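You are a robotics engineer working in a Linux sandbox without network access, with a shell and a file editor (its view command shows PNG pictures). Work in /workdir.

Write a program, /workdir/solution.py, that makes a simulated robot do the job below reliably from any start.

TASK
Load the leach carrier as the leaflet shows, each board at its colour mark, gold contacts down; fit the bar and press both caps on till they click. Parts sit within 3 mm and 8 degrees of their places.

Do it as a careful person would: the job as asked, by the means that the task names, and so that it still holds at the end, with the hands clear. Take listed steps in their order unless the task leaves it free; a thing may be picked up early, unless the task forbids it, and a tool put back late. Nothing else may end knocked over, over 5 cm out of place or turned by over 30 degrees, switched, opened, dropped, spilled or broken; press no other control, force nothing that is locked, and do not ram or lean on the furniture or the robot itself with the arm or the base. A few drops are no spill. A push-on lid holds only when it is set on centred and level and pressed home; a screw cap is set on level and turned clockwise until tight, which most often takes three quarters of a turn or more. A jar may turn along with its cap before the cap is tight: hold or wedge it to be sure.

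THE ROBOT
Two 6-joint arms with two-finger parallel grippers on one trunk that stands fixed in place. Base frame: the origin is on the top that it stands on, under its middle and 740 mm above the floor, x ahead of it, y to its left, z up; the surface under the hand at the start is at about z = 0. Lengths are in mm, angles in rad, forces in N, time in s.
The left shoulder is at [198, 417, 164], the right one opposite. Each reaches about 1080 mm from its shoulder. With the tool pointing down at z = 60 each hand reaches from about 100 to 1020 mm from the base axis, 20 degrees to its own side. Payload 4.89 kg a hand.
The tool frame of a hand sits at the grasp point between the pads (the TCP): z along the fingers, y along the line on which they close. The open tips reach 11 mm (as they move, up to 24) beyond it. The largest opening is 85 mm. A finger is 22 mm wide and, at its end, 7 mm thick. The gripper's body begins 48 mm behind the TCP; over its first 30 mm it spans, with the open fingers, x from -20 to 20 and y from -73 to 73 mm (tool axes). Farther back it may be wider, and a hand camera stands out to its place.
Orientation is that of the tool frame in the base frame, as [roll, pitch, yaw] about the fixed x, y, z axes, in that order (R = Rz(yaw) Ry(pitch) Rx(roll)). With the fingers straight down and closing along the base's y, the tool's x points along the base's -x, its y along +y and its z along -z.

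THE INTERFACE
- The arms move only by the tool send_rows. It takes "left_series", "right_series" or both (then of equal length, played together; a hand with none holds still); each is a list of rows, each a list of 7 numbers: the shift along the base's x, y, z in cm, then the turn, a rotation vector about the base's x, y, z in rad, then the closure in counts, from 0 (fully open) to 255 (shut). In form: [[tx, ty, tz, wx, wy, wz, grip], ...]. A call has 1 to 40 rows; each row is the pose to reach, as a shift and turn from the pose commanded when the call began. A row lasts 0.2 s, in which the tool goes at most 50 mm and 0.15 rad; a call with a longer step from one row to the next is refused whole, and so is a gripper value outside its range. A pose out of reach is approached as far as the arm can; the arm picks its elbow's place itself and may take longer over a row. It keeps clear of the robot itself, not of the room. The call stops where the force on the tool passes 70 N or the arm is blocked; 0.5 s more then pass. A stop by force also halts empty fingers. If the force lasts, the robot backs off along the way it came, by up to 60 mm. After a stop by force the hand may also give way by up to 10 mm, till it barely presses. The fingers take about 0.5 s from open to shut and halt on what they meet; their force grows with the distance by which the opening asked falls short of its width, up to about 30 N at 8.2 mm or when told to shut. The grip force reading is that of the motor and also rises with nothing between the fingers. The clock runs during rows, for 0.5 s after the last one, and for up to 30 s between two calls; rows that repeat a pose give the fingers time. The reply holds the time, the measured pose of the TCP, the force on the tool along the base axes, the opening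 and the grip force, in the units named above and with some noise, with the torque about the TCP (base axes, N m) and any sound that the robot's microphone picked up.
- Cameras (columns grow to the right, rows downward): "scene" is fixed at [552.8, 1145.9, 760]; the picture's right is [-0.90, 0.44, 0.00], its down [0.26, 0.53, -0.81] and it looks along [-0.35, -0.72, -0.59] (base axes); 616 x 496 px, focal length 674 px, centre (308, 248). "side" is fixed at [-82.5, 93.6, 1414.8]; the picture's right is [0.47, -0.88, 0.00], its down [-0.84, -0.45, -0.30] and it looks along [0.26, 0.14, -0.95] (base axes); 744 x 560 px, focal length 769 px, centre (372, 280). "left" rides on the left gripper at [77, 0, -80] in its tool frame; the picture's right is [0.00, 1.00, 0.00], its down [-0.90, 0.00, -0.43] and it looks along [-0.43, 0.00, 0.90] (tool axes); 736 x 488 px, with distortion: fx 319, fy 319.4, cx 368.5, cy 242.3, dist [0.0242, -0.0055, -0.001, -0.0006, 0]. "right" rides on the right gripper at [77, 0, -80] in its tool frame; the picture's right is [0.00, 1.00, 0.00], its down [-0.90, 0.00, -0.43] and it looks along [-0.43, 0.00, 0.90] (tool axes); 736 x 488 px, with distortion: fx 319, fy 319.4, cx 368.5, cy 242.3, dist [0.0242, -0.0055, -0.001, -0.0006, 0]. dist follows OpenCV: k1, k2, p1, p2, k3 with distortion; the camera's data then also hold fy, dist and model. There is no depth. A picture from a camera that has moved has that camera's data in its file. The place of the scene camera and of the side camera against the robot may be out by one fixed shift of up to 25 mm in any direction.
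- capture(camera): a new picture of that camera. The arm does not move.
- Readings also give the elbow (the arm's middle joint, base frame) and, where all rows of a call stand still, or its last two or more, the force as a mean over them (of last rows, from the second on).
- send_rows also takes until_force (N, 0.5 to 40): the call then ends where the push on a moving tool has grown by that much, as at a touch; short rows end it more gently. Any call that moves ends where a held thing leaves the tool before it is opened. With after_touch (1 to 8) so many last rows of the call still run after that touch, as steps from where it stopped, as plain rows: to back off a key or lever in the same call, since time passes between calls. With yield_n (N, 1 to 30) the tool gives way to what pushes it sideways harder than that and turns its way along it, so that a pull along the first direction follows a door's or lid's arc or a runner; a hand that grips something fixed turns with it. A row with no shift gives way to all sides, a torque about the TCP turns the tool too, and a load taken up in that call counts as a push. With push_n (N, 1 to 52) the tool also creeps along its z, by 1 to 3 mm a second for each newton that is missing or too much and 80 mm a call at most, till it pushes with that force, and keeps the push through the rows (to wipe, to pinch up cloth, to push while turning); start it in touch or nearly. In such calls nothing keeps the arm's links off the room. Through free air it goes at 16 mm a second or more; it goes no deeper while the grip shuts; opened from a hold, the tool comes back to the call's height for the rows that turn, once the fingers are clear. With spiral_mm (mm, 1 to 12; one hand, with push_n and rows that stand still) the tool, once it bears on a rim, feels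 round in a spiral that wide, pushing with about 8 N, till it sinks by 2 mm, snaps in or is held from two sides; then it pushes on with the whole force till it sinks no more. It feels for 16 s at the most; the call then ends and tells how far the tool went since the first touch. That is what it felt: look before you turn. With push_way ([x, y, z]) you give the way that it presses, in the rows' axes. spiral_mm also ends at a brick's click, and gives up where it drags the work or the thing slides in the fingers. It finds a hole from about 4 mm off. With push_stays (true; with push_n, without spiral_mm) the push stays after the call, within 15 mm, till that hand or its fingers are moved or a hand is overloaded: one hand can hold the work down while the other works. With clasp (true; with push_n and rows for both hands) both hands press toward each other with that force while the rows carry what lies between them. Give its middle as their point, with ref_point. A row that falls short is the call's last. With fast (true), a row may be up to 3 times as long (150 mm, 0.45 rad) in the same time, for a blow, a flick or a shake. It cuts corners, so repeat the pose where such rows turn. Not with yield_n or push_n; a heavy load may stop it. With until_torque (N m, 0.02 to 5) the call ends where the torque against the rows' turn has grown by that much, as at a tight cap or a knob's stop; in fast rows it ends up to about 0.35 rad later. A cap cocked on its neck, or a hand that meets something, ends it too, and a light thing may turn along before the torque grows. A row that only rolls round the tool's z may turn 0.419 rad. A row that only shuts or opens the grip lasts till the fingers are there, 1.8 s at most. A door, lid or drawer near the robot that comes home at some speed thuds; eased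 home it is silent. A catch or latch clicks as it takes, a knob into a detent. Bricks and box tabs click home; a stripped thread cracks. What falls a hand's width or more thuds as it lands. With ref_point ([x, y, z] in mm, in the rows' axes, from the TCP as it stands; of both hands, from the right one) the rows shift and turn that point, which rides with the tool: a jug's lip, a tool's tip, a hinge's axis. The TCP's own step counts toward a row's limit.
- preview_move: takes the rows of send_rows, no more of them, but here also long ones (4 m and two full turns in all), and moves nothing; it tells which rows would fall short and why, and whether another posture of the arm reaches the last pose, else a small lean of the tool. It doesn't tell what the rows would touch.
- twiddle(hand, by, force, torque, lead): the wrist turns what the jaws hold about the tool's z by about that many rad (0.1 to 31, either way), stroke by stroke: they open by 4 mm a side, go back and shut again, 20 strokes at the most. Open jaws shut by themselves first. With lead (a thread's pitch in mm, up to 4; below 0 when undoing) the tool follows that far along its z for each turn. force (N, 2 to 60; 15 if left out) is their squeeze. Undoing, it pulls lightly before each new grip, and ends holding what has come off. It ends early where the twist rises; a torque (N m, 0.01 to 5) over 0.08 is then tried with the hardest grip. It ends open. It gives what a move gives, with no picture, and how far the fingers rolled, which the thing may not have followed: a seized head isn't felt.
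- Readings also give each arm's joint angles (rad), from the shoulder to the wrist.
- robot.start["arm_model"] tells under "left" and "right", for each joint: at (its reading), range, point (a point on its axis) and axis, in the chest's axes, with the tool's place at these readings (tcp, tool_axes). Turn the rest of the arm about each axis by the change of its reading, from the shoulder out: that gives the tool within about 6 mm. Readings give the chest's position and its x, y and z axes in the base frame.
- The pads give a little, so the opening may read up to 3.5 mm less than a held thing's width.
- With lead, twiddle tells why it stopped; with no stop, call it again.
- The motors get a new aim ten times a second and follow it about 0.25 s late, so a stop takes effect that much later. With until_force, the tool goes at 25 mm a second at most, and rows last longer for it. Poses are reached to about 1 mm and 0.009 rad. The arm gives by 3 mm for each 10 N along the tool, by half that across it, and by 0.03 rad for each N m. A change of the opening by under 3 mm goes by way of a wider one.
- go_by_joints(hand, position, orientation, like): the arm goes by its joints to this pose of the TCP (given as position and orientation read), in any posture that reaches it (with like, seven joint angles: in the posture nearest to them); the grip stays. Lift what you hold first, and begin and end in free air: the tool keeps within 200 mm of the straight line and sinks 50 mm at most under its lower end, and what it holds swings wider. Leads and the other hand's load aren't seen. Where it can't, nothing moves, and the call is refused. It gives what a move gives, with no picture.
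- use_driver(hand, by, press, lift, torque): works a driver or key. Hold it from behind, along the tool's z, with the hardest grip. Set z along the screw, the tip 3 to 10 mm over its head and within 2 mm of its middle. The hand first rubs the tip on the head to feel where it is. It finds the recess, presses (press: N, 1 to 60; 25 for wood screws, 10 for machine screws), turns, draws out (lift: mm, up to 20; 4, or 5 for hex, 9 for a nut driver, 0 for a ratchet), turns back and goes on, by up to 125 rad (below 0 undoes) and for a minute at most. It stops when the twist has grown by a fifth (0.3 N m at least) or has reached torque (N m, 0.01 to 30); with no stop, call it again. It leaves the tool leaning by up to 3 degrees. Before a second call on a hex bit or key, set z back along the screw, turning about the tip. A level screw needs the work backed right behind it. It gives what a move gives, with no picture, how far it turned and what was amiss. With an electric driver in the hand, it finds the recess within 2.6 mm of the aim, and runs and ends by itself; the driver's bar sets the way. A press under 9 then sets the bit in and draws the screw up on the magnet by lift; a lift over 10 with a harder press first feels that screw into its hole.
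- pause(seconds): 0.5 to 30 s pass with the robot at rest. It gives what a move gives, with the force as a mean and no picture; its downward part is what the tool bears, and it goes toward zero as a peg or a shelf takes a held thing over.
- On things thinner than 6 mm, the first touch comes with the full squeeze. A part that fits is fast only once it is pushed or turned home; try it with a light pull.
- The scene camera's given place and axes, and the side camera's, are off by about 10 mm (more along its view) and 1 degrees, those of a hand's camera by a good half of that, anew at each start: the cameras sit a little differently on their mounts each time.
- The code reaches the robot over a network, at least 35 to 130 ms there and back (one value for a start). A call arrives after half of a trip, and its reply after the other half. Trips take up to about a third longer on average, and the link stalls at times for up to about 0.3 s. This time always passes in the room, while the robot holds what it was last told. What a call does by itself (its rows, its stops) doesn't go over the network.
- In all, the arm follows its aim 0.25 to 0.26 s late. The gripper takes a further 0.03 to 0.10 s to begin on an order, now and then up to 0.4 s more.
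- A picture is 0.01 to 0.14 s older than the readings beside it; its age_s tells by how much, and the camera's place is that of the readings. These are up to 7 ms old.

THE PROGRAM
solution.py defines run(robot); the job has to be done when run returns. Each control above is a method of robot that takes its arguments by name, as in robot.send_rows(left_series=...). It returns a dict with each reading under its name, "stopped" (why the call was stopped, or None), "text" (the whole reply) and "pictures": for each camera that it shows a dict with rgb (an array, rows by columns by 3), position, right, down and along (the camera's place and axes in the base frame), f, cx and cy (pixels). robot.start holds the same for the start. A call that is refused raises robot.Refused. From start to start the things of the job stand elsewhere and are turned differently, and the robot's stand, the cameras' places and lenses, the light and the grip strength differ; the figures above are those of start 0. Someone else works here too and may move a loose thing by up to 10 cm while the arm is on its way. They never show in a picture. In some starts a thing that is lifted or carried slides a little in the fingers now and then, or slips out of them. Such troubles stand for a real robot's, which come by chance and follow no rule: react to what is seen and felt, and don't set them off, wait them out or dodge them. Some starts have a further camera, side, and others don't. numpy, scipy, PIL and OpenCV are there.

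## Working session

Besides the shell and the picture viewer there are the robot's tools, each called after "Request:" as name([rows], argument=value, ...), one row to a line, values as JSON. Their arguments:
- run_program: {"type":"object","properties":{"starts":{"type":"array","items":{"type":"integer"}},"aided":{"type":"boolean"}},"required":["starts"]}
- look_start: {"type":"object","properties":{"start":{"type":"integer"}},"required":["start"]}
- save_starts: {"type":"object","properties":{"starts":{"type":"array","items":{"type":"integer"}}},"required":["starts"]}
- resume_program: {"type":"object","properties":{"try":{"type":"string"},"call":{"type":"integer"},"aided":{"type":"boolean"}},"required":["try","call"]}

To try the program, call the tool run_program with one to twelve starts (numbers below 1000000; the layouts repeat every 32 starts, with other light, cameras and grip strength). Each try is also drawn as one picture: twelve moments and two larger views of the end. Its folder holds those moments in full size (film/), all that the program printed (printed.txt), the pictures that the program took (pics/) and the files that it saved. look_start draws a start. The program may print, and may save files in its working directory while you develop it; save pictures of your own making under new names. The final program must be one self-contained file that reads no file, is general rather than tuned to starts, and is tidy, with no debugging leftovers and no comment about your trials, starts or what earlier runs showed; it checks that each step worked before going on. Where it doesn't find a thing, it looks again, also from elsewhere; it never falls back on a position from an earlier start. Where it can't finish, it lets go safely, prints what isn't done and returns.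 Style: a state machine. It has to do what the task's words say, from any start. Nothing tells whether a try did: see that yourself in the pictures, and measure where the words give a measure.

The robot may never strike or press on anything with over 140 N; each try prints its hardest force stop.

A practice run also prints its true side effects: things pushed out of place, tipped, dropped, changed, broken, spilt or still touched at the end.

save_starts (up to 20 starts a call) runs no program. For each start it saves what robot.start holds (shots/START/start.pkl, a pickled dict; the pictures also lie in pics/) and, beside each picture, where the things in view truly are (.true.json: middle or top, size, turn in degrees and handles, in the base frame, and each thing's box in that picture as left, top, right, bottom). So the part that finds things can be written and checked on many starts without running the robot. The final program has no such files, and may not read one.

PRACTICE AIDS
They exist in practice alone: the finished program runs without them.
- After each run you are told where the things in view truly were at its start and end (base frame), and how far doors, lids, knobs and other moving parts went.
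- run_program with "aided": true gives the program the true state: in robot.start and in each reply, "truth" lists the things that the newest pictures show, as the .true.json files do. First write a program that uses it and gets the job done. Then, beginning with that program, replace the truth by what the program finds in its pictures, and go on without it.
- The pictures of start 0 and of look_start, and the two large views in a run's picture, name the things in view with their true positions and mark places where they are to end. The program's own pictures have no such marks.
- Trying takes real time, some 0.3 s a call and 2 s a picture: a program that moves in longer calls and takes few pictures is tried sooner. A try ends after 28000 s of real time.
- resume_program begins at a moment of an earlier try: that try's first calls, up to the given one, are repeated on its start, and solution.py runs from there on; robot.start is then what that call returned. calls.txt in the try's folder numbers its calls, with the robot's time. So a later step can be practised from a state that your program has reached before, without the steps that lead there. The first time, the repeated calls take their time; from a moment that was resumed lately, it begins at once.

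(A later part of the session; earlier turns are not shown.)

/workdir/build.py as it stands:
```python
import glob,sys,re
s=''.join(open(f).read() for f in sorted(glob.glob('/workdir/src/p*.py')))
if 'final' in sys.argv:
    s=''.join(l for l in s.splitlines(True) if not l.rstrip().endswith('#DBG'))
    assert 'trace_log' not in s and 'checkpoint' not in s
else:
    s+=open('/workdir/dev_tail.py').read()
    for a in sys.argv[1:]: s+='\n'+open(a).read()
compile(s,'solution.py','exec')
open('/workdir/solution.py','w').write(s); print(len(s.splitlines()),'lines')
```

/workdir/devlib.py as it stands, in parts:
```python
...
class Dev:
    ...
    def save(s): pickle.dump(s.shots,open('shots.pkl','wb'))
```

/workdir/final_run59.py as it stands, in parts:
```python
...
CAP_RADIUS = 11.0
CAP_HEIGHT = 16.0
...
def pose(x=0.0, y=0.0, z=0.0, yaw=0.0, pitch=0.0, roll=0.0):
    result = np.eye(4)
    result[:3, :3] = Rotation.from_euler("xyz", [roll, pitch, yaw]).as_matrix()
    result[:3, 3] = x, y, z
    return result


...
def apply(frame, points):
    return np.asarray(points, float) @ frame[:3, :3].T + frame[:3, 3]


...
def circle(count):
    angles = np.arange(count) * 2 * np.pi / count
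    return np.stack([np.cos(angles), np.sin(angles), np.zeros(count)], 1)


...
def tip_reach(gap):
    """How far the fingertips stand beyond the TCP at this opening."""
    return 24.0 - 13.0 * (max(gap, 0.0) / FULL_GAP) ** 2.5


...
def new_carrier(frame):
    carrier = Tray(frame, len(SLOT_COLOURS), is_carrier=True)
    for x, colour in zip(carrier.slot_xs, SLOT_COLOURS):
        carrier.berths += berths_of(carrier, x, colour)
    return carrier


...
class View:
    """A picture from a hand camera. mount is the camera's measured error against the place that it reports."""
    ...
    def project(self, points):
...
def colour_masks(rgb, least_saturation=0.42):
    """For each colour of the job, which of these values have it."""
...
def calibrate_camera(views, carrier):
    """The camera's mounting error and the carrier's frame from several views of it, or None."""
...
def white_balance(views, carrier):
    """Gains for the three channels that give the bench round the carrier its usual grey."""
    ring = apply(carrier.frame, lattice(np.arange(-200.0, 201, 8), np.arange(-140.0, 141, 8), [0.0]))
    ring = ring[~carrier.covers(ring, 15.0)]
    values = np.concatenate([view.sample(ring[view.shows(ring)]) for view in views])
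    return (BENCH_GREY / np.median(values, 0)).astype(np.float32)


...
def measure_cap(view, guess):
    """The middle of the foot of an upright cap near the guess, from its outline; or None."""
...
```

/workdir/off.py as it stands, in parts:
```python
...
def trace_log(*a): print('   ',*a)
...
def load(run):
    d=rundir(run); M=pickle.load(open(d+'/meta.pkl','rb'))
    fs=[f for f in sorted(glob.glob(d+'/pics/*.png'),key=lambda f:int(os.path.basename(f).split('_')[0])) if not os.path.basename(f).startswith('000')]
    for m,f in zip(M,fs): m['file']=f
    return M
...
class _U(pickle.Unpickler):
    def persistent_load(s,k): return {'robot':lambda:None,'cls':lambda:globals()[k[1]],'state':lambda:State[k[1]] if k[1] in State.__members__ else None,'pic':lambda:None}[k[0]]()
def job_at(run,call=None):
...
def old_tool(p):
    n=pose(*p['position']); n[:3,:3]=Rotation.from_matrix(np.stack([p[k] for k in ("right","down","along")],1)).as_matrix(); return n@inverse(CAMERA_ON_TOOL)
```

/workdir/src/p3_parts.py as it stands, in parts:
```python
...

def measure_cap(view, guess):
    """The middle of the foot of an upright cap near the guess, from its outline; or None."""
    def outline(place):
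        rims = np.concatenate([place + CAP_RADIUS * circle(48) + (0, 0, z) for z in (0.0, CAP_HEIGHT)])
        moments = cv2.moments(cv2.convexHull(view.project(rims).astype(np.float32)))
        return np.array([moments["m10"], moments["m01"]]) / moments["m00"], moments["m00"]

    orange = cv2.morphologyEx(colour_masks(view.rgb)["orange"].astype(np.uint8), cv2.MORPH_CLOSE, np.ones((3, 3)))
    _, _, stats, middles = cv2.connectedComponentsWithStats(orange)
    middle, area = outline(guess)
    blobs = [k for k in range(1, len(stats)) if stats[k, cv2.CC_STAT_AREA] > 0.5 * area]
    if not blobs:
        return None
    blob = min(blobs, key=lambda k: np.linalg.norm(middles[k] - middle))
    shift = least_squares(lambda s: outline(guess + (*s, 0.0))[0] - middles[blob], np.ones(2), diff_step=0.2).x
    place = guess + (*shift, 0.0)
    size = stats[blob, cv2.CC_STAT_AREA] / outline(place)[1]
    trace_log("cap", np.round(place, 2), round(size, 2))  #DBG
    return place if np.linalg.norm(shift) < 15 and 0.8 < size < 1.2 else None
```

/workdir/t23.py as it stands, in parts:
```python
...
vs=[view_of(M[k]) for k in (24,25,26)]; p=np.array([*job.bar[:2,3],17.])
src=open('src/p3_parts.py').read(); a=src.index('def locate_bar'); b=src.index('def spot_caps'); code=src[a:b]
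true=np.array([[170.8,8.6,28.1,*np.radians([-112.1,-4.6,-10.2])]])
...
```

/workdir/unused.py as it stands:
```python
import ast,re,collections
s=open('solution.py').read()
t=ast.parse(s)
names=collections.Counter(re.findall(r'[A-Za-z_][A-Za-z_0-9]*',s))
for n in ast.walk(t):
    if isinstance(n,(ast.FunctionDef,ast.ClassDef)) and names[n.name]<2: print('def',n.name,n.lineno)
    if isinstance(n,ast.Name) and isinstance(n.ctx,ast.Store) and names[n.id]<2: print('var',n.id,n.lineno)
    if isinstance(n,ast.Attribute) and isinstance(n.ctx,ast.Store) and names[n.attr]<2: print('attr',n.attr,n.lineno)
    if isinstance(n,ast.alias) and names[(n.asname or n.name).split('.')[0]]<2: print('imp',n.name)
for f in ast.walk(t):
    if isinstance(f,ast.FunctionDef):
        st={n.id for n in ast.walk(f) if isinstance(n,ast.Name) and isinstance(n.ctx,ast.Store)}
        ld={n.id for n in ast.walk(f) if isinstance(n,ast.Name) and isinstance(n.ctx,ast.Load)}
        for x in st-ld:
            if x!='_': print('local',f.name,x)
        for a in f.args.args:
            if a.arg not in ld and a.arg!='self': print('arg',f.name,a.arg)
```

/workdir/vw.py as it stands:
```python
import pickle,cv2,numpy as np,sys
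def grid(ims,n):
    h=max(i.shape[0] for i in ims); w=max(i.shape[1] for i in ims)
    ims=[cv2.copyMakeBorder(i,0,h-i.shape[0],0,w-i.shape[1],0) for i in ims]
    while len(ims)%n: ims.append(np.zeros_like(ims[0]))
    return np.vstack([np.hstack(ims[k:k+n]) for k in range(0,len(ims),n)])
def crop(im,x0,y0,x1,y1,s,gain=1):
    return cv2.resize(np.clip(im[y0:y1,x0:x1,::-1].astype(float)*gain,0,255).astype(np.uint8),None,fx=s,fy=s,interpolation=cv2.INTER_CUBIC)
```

View /workdir/v/a.png

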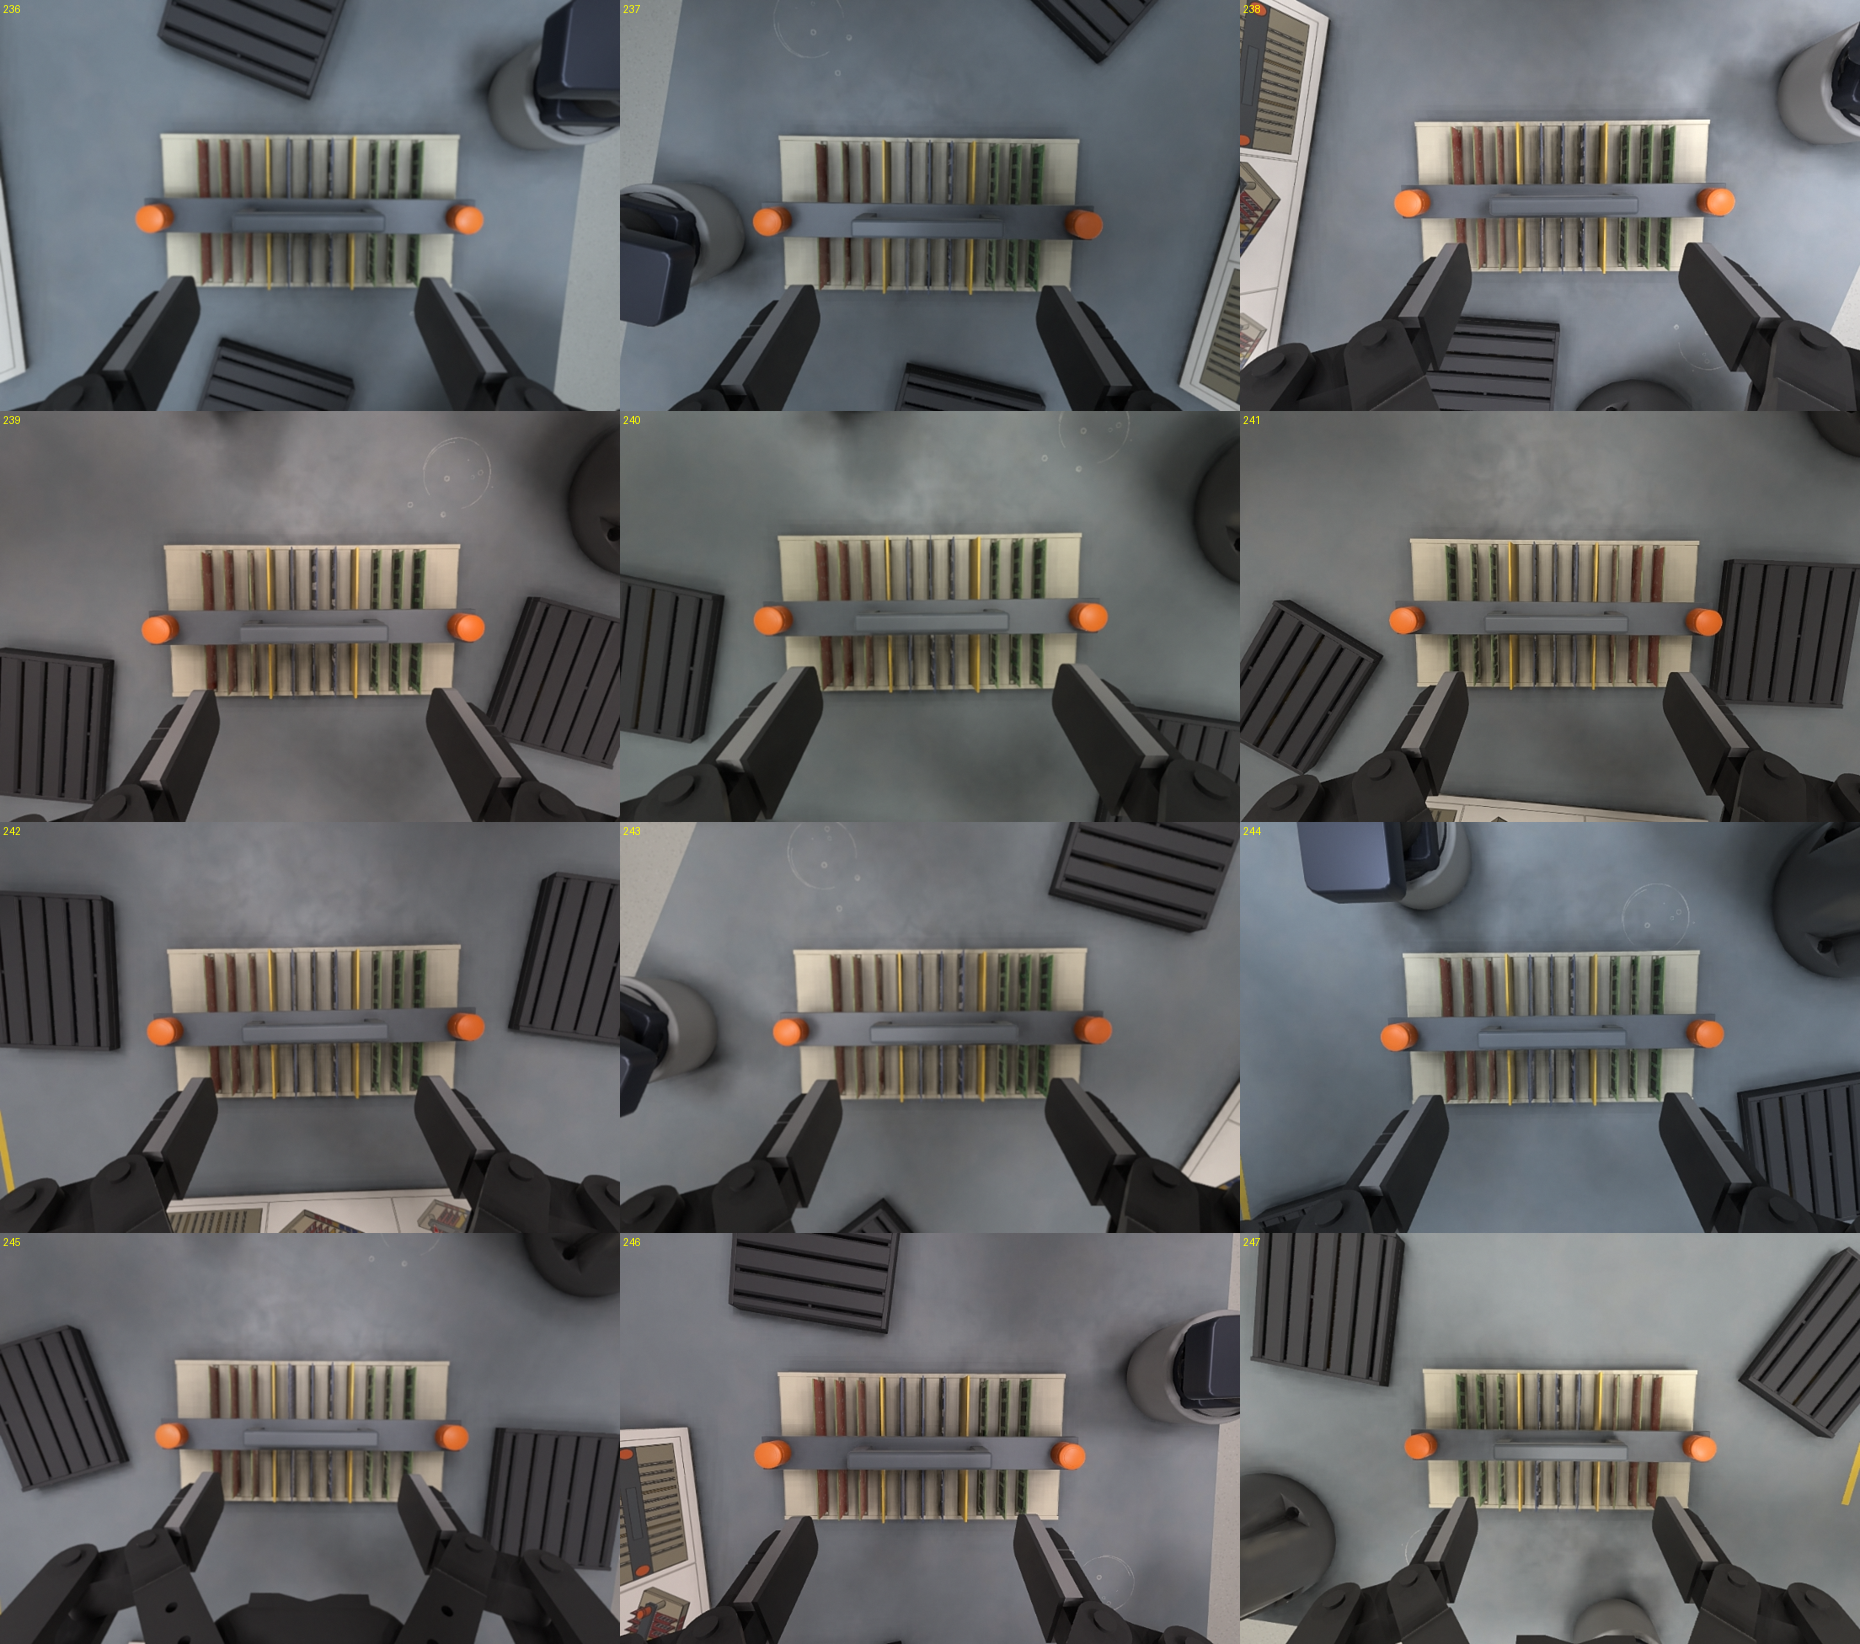

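```bash
cd /workdir; export OMP_NUM_THREADS=1 OPENBLAS_NUM_THREADS=1; cat > t42.py <<'E'
from off import *
import off
C={236:(222,119,2,223,119,2),237:(227,79,-166,227,79,-166),238:(222,176,18,223,177,18),239:(237,116,-79,238,116,-79),240:(225,114,-78,224,113,-78),241:(326,129,96,325,129,96),242:(343,181,-93,343,175,-92),243:(250,133,-152,250,134,-152),245:(291,137,-88,290,137,-88),246:(267,64,-2,267,65,-2),247:(228,108,-81,228,107,-81)}
def V(f,mount=None,gains=1.0):
    p=json.load(open(f[:-3]+'json')); p['rgb']=np.array(Image.open(f).convert('RGB')); return View(p,old_tool(p),85.0,mount,gains)
tiles=[];cal={}
for s,c in C.items():
    fs=sorted(glob.glob(f'runs/059_start{s}/pics/*left.png'),key=lambda f:int(os.path.basename(f).split('_')[0]))
    car=new_carrier(pose(c[0],c[1],0,np.radians(c[2])))
    off.trace_log=lambda *a:None
    vs=[V(f) for f in fs[2:6]]; r=calibrate_camera(vs,car)
    if r is None: print(s,'nocal'); continue
    mount,car.frame=r; g=white_balance(vs,car); cal[s]=mount,g
    off.trace_log=lambda *a:print('   ',*a,end='')
    fr=pose(c[3],c[4],0,np.radians(c[5]))
    for f in fs[{238:-3,247:-2}.get(s,-1):]:
        v=V(f,mount,g); print(s,f[-12:],g.round(2),end='')
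        for p in (-128,128):
            seat=apply(fr,(p,0,47)); measure_cap(v,seat)
            if s in(238,247,237):
                x,y=v.project(seat+(0,0,8)).astype(int); m=colour_masks(v.rgb)['orange']
                if 35<x<700 and 35<y<450: tiles.append(np.r_[v.rgb[y-35:y+35,x-35:x+35].clip(0,255),np.dstack([m[y-35:y+35,x-35:x+35]*255.]*3)])
        print()
pickle.dump(cal,open('keep/cal59.pkl','wb'))
Image.fromarray(cv2.resize(np.concatenate(tiles,1).astype(np.uint8),None,fx=2,fy=2,interpolation=0)).save('v/b.png')
E
python3 t42.py; python3 - <<'E'
import glob,os
from PIL import Image,ImageDraw
ks='470_l 481_l 484_l 497_l 514_l 524_l 537_l 547_l 562_r 580_r 592_r 603_r 617_r 631_r 646_r 660_r 672_r 686_r 697_r 709_r 724_r 730_r 740_r 758_l'.split()
W=Image.new('RGB',(5*384,5*255))
for i,k in enumerate(ks):
    f=glob.glob(f'/workdir/runs/059_start242/pics/{k}*.png')[0]
    im=Image.open(f).convert('RGB').resize((384,255));ImageDraw.Draw(im).text((3,3),k,fill='yellow');W.paste(im,(i%5*384,i//5*255))
W.save('/workdir/v/a.png')
E
```

```text
236 656_left.png [1.04 0.97 0.92]    cap [ 93.54 114.61  47.  ] 0.92    cap [351.66 123.74  47.  ] 0.97
237 639_left.png [1.17 1.09 1.04]    cap [351.28 110.83  47.  ] 0.98    cap [101.39  46.64  47.  ] 0.98
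238 591_left.png [0.91 0.94 0.94]    cap [101.44 138.35  47.  ] 0.78    cap [346.32 216.22  47.  ] 0.98
238 594_left.png [0.91 0.94 0.94]    cap [346.31 216.51  47.  ] 0.97    cap [346.31 216.51  47.  ] 0.97
238 597_left.png [0.91 0.94 0.94]    cap [101.27 138.28  47.  ] 0.77    cap [101.27 138.28  47.  ] 0.77
239 603_left.png [0.94 0.98 1.01]    cap [213.71 243.52  47.  ] 0.98    cap [262.45 -10.23  47.  ] 0.97
240 633_left.png [1.02 1.   1.05]    cap [197.01 238.36  47.  ] 0.98    cap [251.4  -13.95  47.  ] 0.98
241 613_left.png [1.14 1.15 1.2 ]    cap [338.25   0.61  47.  ] 0.96    cap [311.1 258.5  47. ] 1.07
242 948_left.png [1.08 1.11 1.11]    cap [347.64 304.06  47.  ] 0.98    cap [338.18  46.49  47.  ] 0.97
243 597_left.png [0.97 0.97 0.98]    cap [363.31 194.77  47.  ] 0.96    cap [135.83  73.81  47.  ] 0.92
245 593_left.png [0.94 0.96 0.95]    cap [284.91 266.03  47.  ] 0.98    cap [295.68   8.35  47.  ] 0.84
246 636_left.png [1.   1.03 1.02]    cap [139.11  70.67  47.  ] 0.94    cap [396.14  59.6   47.  ] 0.99
247 719_left.png [0.86 0.86 0.89]    cap [207.34 233.7   47.  ] 0.84    cap [249.38 -20.47  47.  ] 0.76
247 723_left.png [0.86 0.86 0.89]    cap [207.34 233.45  47.  ] 0.98    cap [249.53 -20.57  47.  ] 0.82
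```

View /workdir/v/b.png

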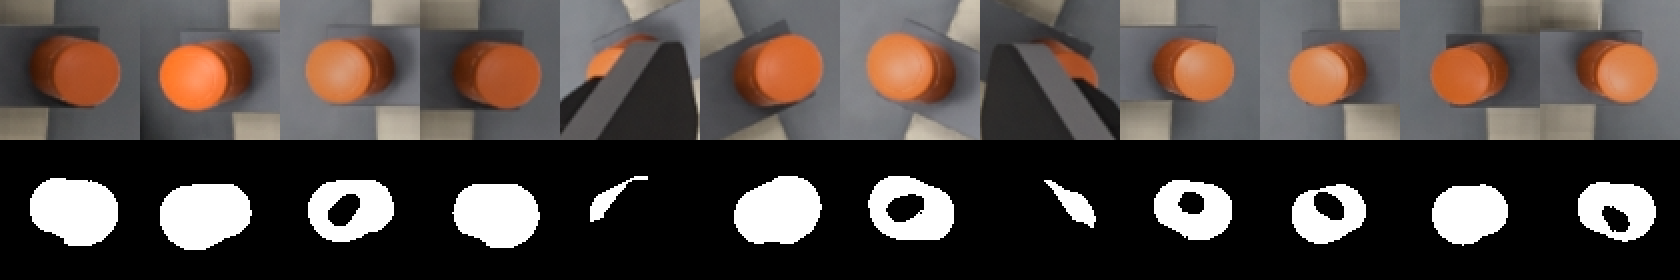

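View /workdir/v/a.png

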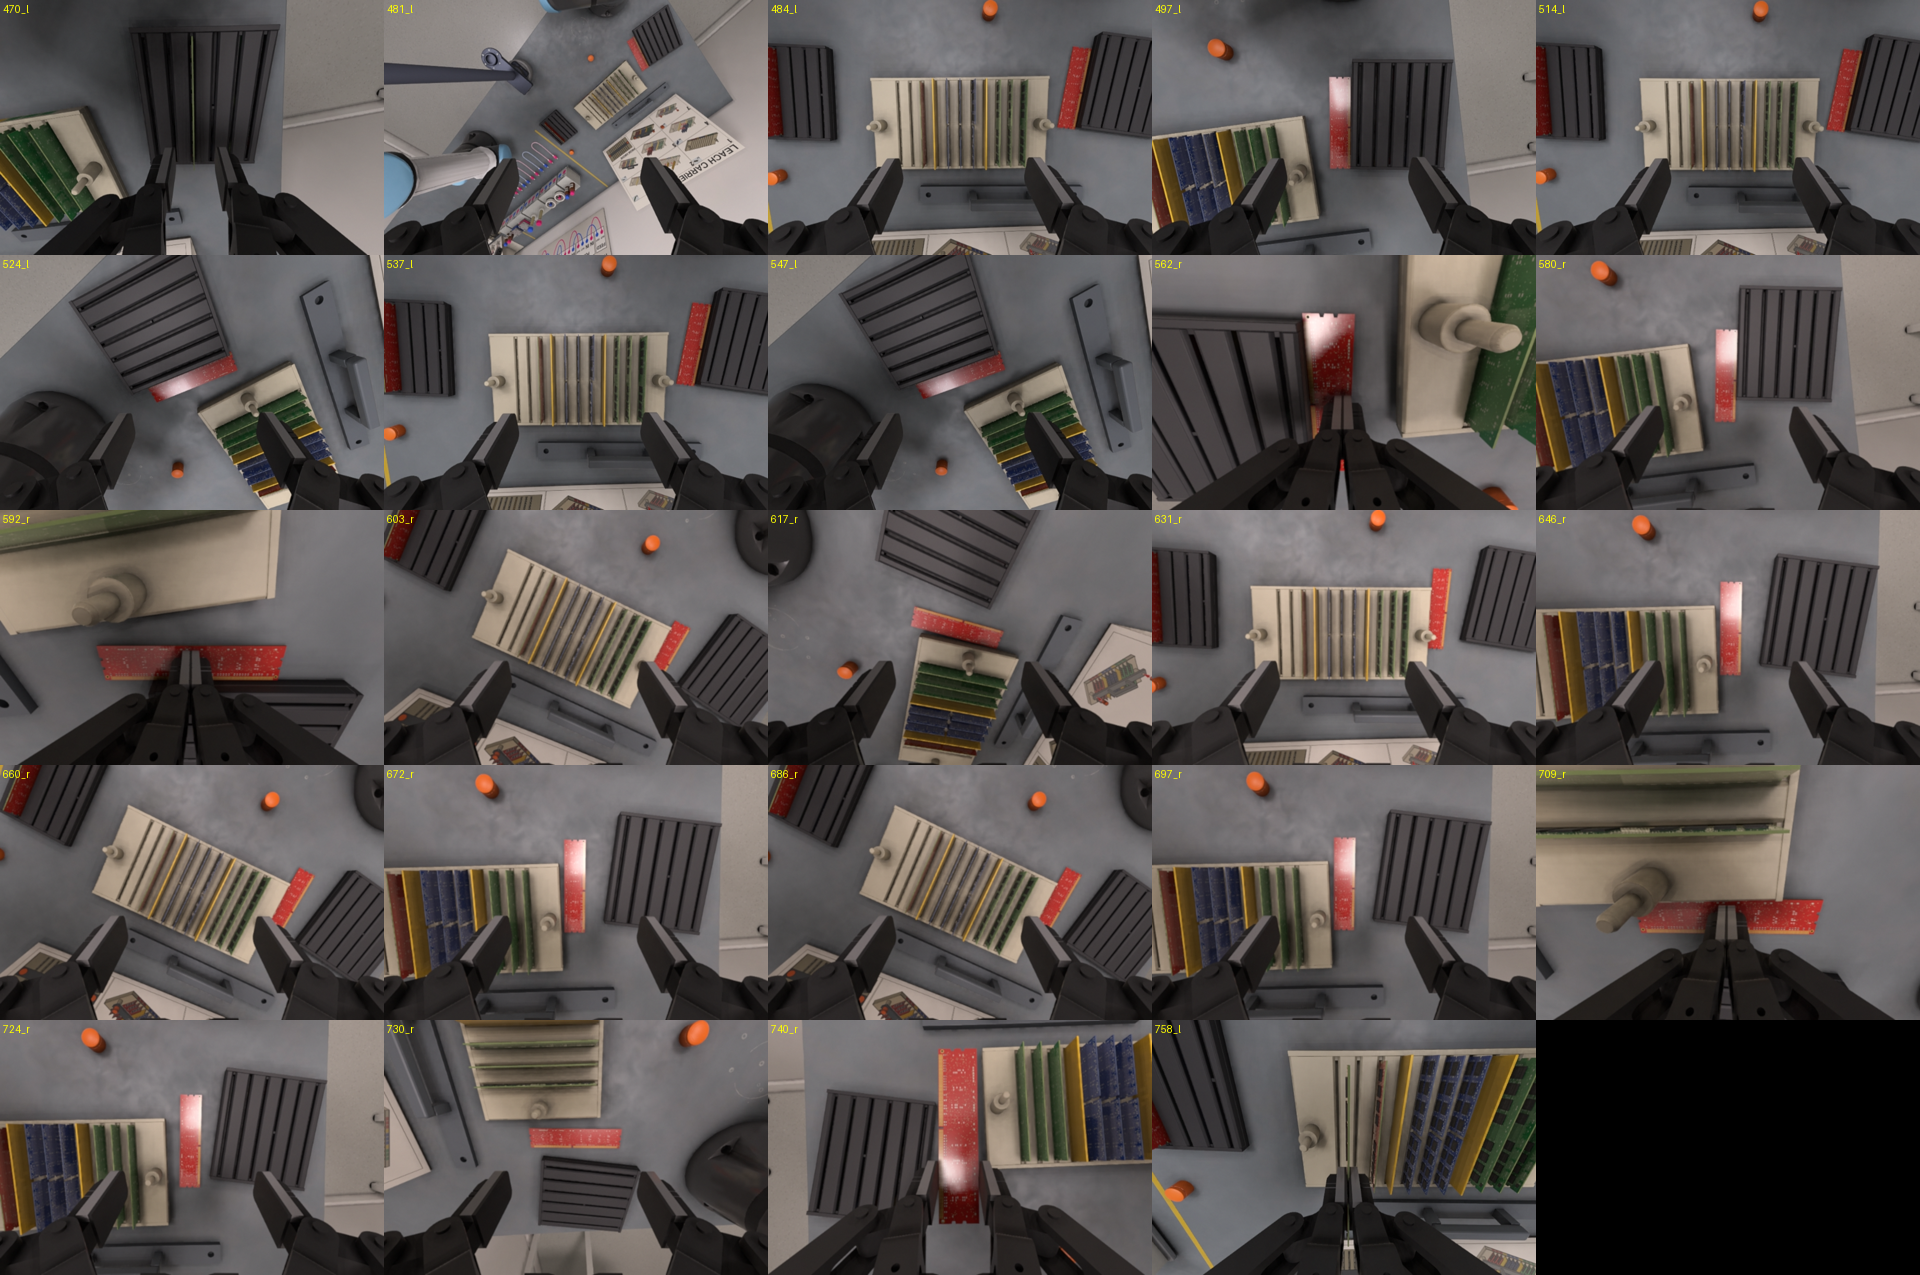

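```bash
cd /workdir; export OMP_NUM_THREADS=1 OPENBLAS_NUM_THREADS=1; python3 - <<'E'
import re
p='src/p3_parts.py'; s=open(p).read()
i=s.index('def measure_cap'); print(s[i:][-420:])
j=s.index('else None',i)+len('else None')
new='''def measure_cap(view, guess):
    """The middle of the foot of an upright cap near the guess, from its outline; or None."""
    def middle_and_area(pixels):
        moments = cv2.moments(cv2.convexHull(pixels.astype(np.float32)))
        return np.array([moments["m10"], moments["m01"]]) / moments["m00"], moments["m00"]

    def outline(place):
        rims = np.concatenate([place + CAP_RADIUS * circle(48) + (0, 0, z) for z in (0.0, CAP_HEIGHT)])
        return middle_and_area(view.project(rims))

    orange = cv2.morphologyEx(colour_masks(view.rgb)["orange"].astype(np.uint8), cv2.MORPH_CLOSE, np.ones((3, 3)))
    contours, _ = cv2.findContours(orange, cv2.RETR_EXTERNAL, cv2.CHAIN_APPROX_SIMPLE)
    expected_middle, expected_area = outline(guess)
    blobs = [middle_and_area(contour) for contour in contours if cv2.contourArea(contour) > 0.4 * expected_area]
    if not blobs:
        return None
    middle, area = min(blobs, key=lambda blob: np.linalg.norm(blob[0] - expected_middle))
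    shift = least_squares(lambda s: outline(guess + (*s, 0.0))[0] - middle, np.ones(2), diff_step=0.2).x
    place = guess + (*shift, 0.0)
    size = area / outline(place)[1]
    trace_log("cap", np.round(place, 2), round(size, 2))  #DBG
    return place if np.linalg.norm(shift) < 15 and 0.8 < size < 1.2 else None'''
open(p,'w').write(s[:i]+new+s[j:])
E
cat > t43.py <<'E'
from off import *
import off, final_run59 as old
last=[]
off.trace_log=lambda *a:last.append(a)
def V(f,mount=None,gains=1.0):
    p=json.load(open(f[:-3]+'json')); p['rgb']=np.array(Image.open(f).convert('RGB')); return View(p,old_tool(p),60.0,mount,gains)
rows=[]
for d in sorted(glob.glob('runs/05[789]_start*')):
    fs=sorted(glob.glob(d+'/pics/*.png'),key=lambda f:int(os.path.basename(f).split('_')[0]))
    for f in fs[-16:]:
        v=V(f); tips=apply(v.tool,(0,0,tip_reach(22.0)))
        if not 68<tips[2]<84: continue
        g=tips*(1,1,0); a=old.measure_cap(v,g); last.clear(); b=measure_cap(v,g)
        if a is None and b is None: continue
        if a is None or b is None: print(f,a,b,last); continue
        rows.append((np.linalg.norm(a-b),last[-1][2]))
        if rows[-1][0]>0.25: print(f,rows[-1])
rows=np.array(rows); print(len(rows),'shift mean/max',rows[:,0].mean(),rows[:,0].max(),'size',rows[:,1].min(),rows[:,1].max())
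E
python3 t43.py; python3 t42.py
```

```text
   blob = min(blobs, key=lambda k: np.linalg.norm(middles[k] - middle))
    shift = least_squares(lambda s: outline(guess + (*s, 0.0))[0] - middles[blob], np.ones(2), diff_step=0.2).x
    place = guess + (*shift, 0.0)
    size = stats[blob, cv2.CC_STAT_AREA] / outline(place)[1]
    trace_log("cap", np.round(place, 2), round(size, 2))  #DBG
    return place if np.linalg.norm(shift) < 15 and 0.8 < size < 1.2 else None

74 shift mean/max 0.040874058602126354 0.1488878678876314 size 0.82 1.17
236 656_left.png [1.04 0.97 0.92]    cap [ 93.55 114.68  47.  ] 0.91    cap [351.65 123.75  47.  ] 0.94
237 639_left.png [1.17 1.09 1.04]    cap [351.23 110.74  47.  ] 0.96    cap [101.43  46.59  47.  ] 0.95
238 591_left.png [0.91 0.94 0.94]    cap [101.1  138.11  47.  ] 0.9    cap [346.28 216.1   47.  ] 0.96
238 594_left.png [0.91 0.94 0.94]    cap [346.32 216.47  47.  ] 0.95    cap [346.32 216.47  47.  ] 0.95
238 597_left.png [0.91 0.94 0.94]    cap [100.87 138.17  47.  ] 0.9    cap [100.87 138.17  47.  ] 0.9
239 603_left.png [0.94 0.98 1.01]    cap [213.74 243.49  47.  ] 0.96    cap [262.45 -10.22  47.  ] 0.94
240 633_left.png [1.02 1.   1.05]    cap [197.09 238.36  47.  ] 0.95    cap [251.47 -13.93  47.  ] 0.94
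241 613_left.png [1.14 1.15 1.2 ]    cap [338.21   0.6   47.  ] 0.96    cap [311.13 258.44  47.  ] 1.05
242 948_left.png [1.08 1.11 1.11]    cap [347.73 304.06  47.  ] 0.96    cap [338.17  46.55  47.  ] 0.95
243 597_left.png [0.97 0.97 0.98]    cap [363.33 194.63  47.  ] 0.94    cap [135.84  73.79  47.  ] 0.93
245 593_left.png [0.94 0.96 0.95]    cap [284.93 266.07  47.  ] 0.95    cap [295.31   8.42  47.  ] 0.91
246 636_left.png [1.   1.03 1.02]    cap [139.07  70.61  47.  ] 0.94    cap [396.12  59.62  47.  ] 0.97
247 719_left.png [0.86 0.86 0.89]    cap [207.05 233.49  47.  ] 0.93    cap [248.69 -20.44  47.  ] 0.9
247 723_left.png [0.86 0.86 0.89]    cap [207.3  233.44  47.  ] 0.96    cap [248.98 -20.64  47.  ] 0.92
```

```bash
cd /workdir; export OMP_NUM_THREADS=1 OPENBLAS_NUM_THREADS=1; cat > t44.py <<'E'
from off import *
import off
last=[]
off.trace_log=lambda *a:last.append(a)
cal=pickle.load(open('keep/cal59.pkl','rb')); out=[]
for s,(m,g) in cal.items():
    fs=sorted(glob.glob(f'runs/059_start{s}/pics/*left.png'),key=lambda f:int(os.path.basename(f).split('_')[0]))
    for f in fs[-16:]:
        p=json.load(open(f[:-3]+'json')); p['rgb']=np.array(Image.open(f).convert('RGB')); v=View(p,old_tool(p),60.0,m,g)
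        tips=apply(v.tool,(0,0,tip_reach(22.0)))
        if 68<tips[2]<84 and measure_cap(v,tips*(1,1,0)) is not None: out.append(last[-1][2])
print(len(out),min(out),max(out))
E
python3 t44.py; python3 build.py final; python3 -c "import solution"; awk 'length>120' solution.py | wc -l; grep -c "DBG\|trace_log" solution.py; python3 unused.py | grep -v "^def"
```

```text
20 0.94 0.99
2624 lines
0
0
arg judge _
```

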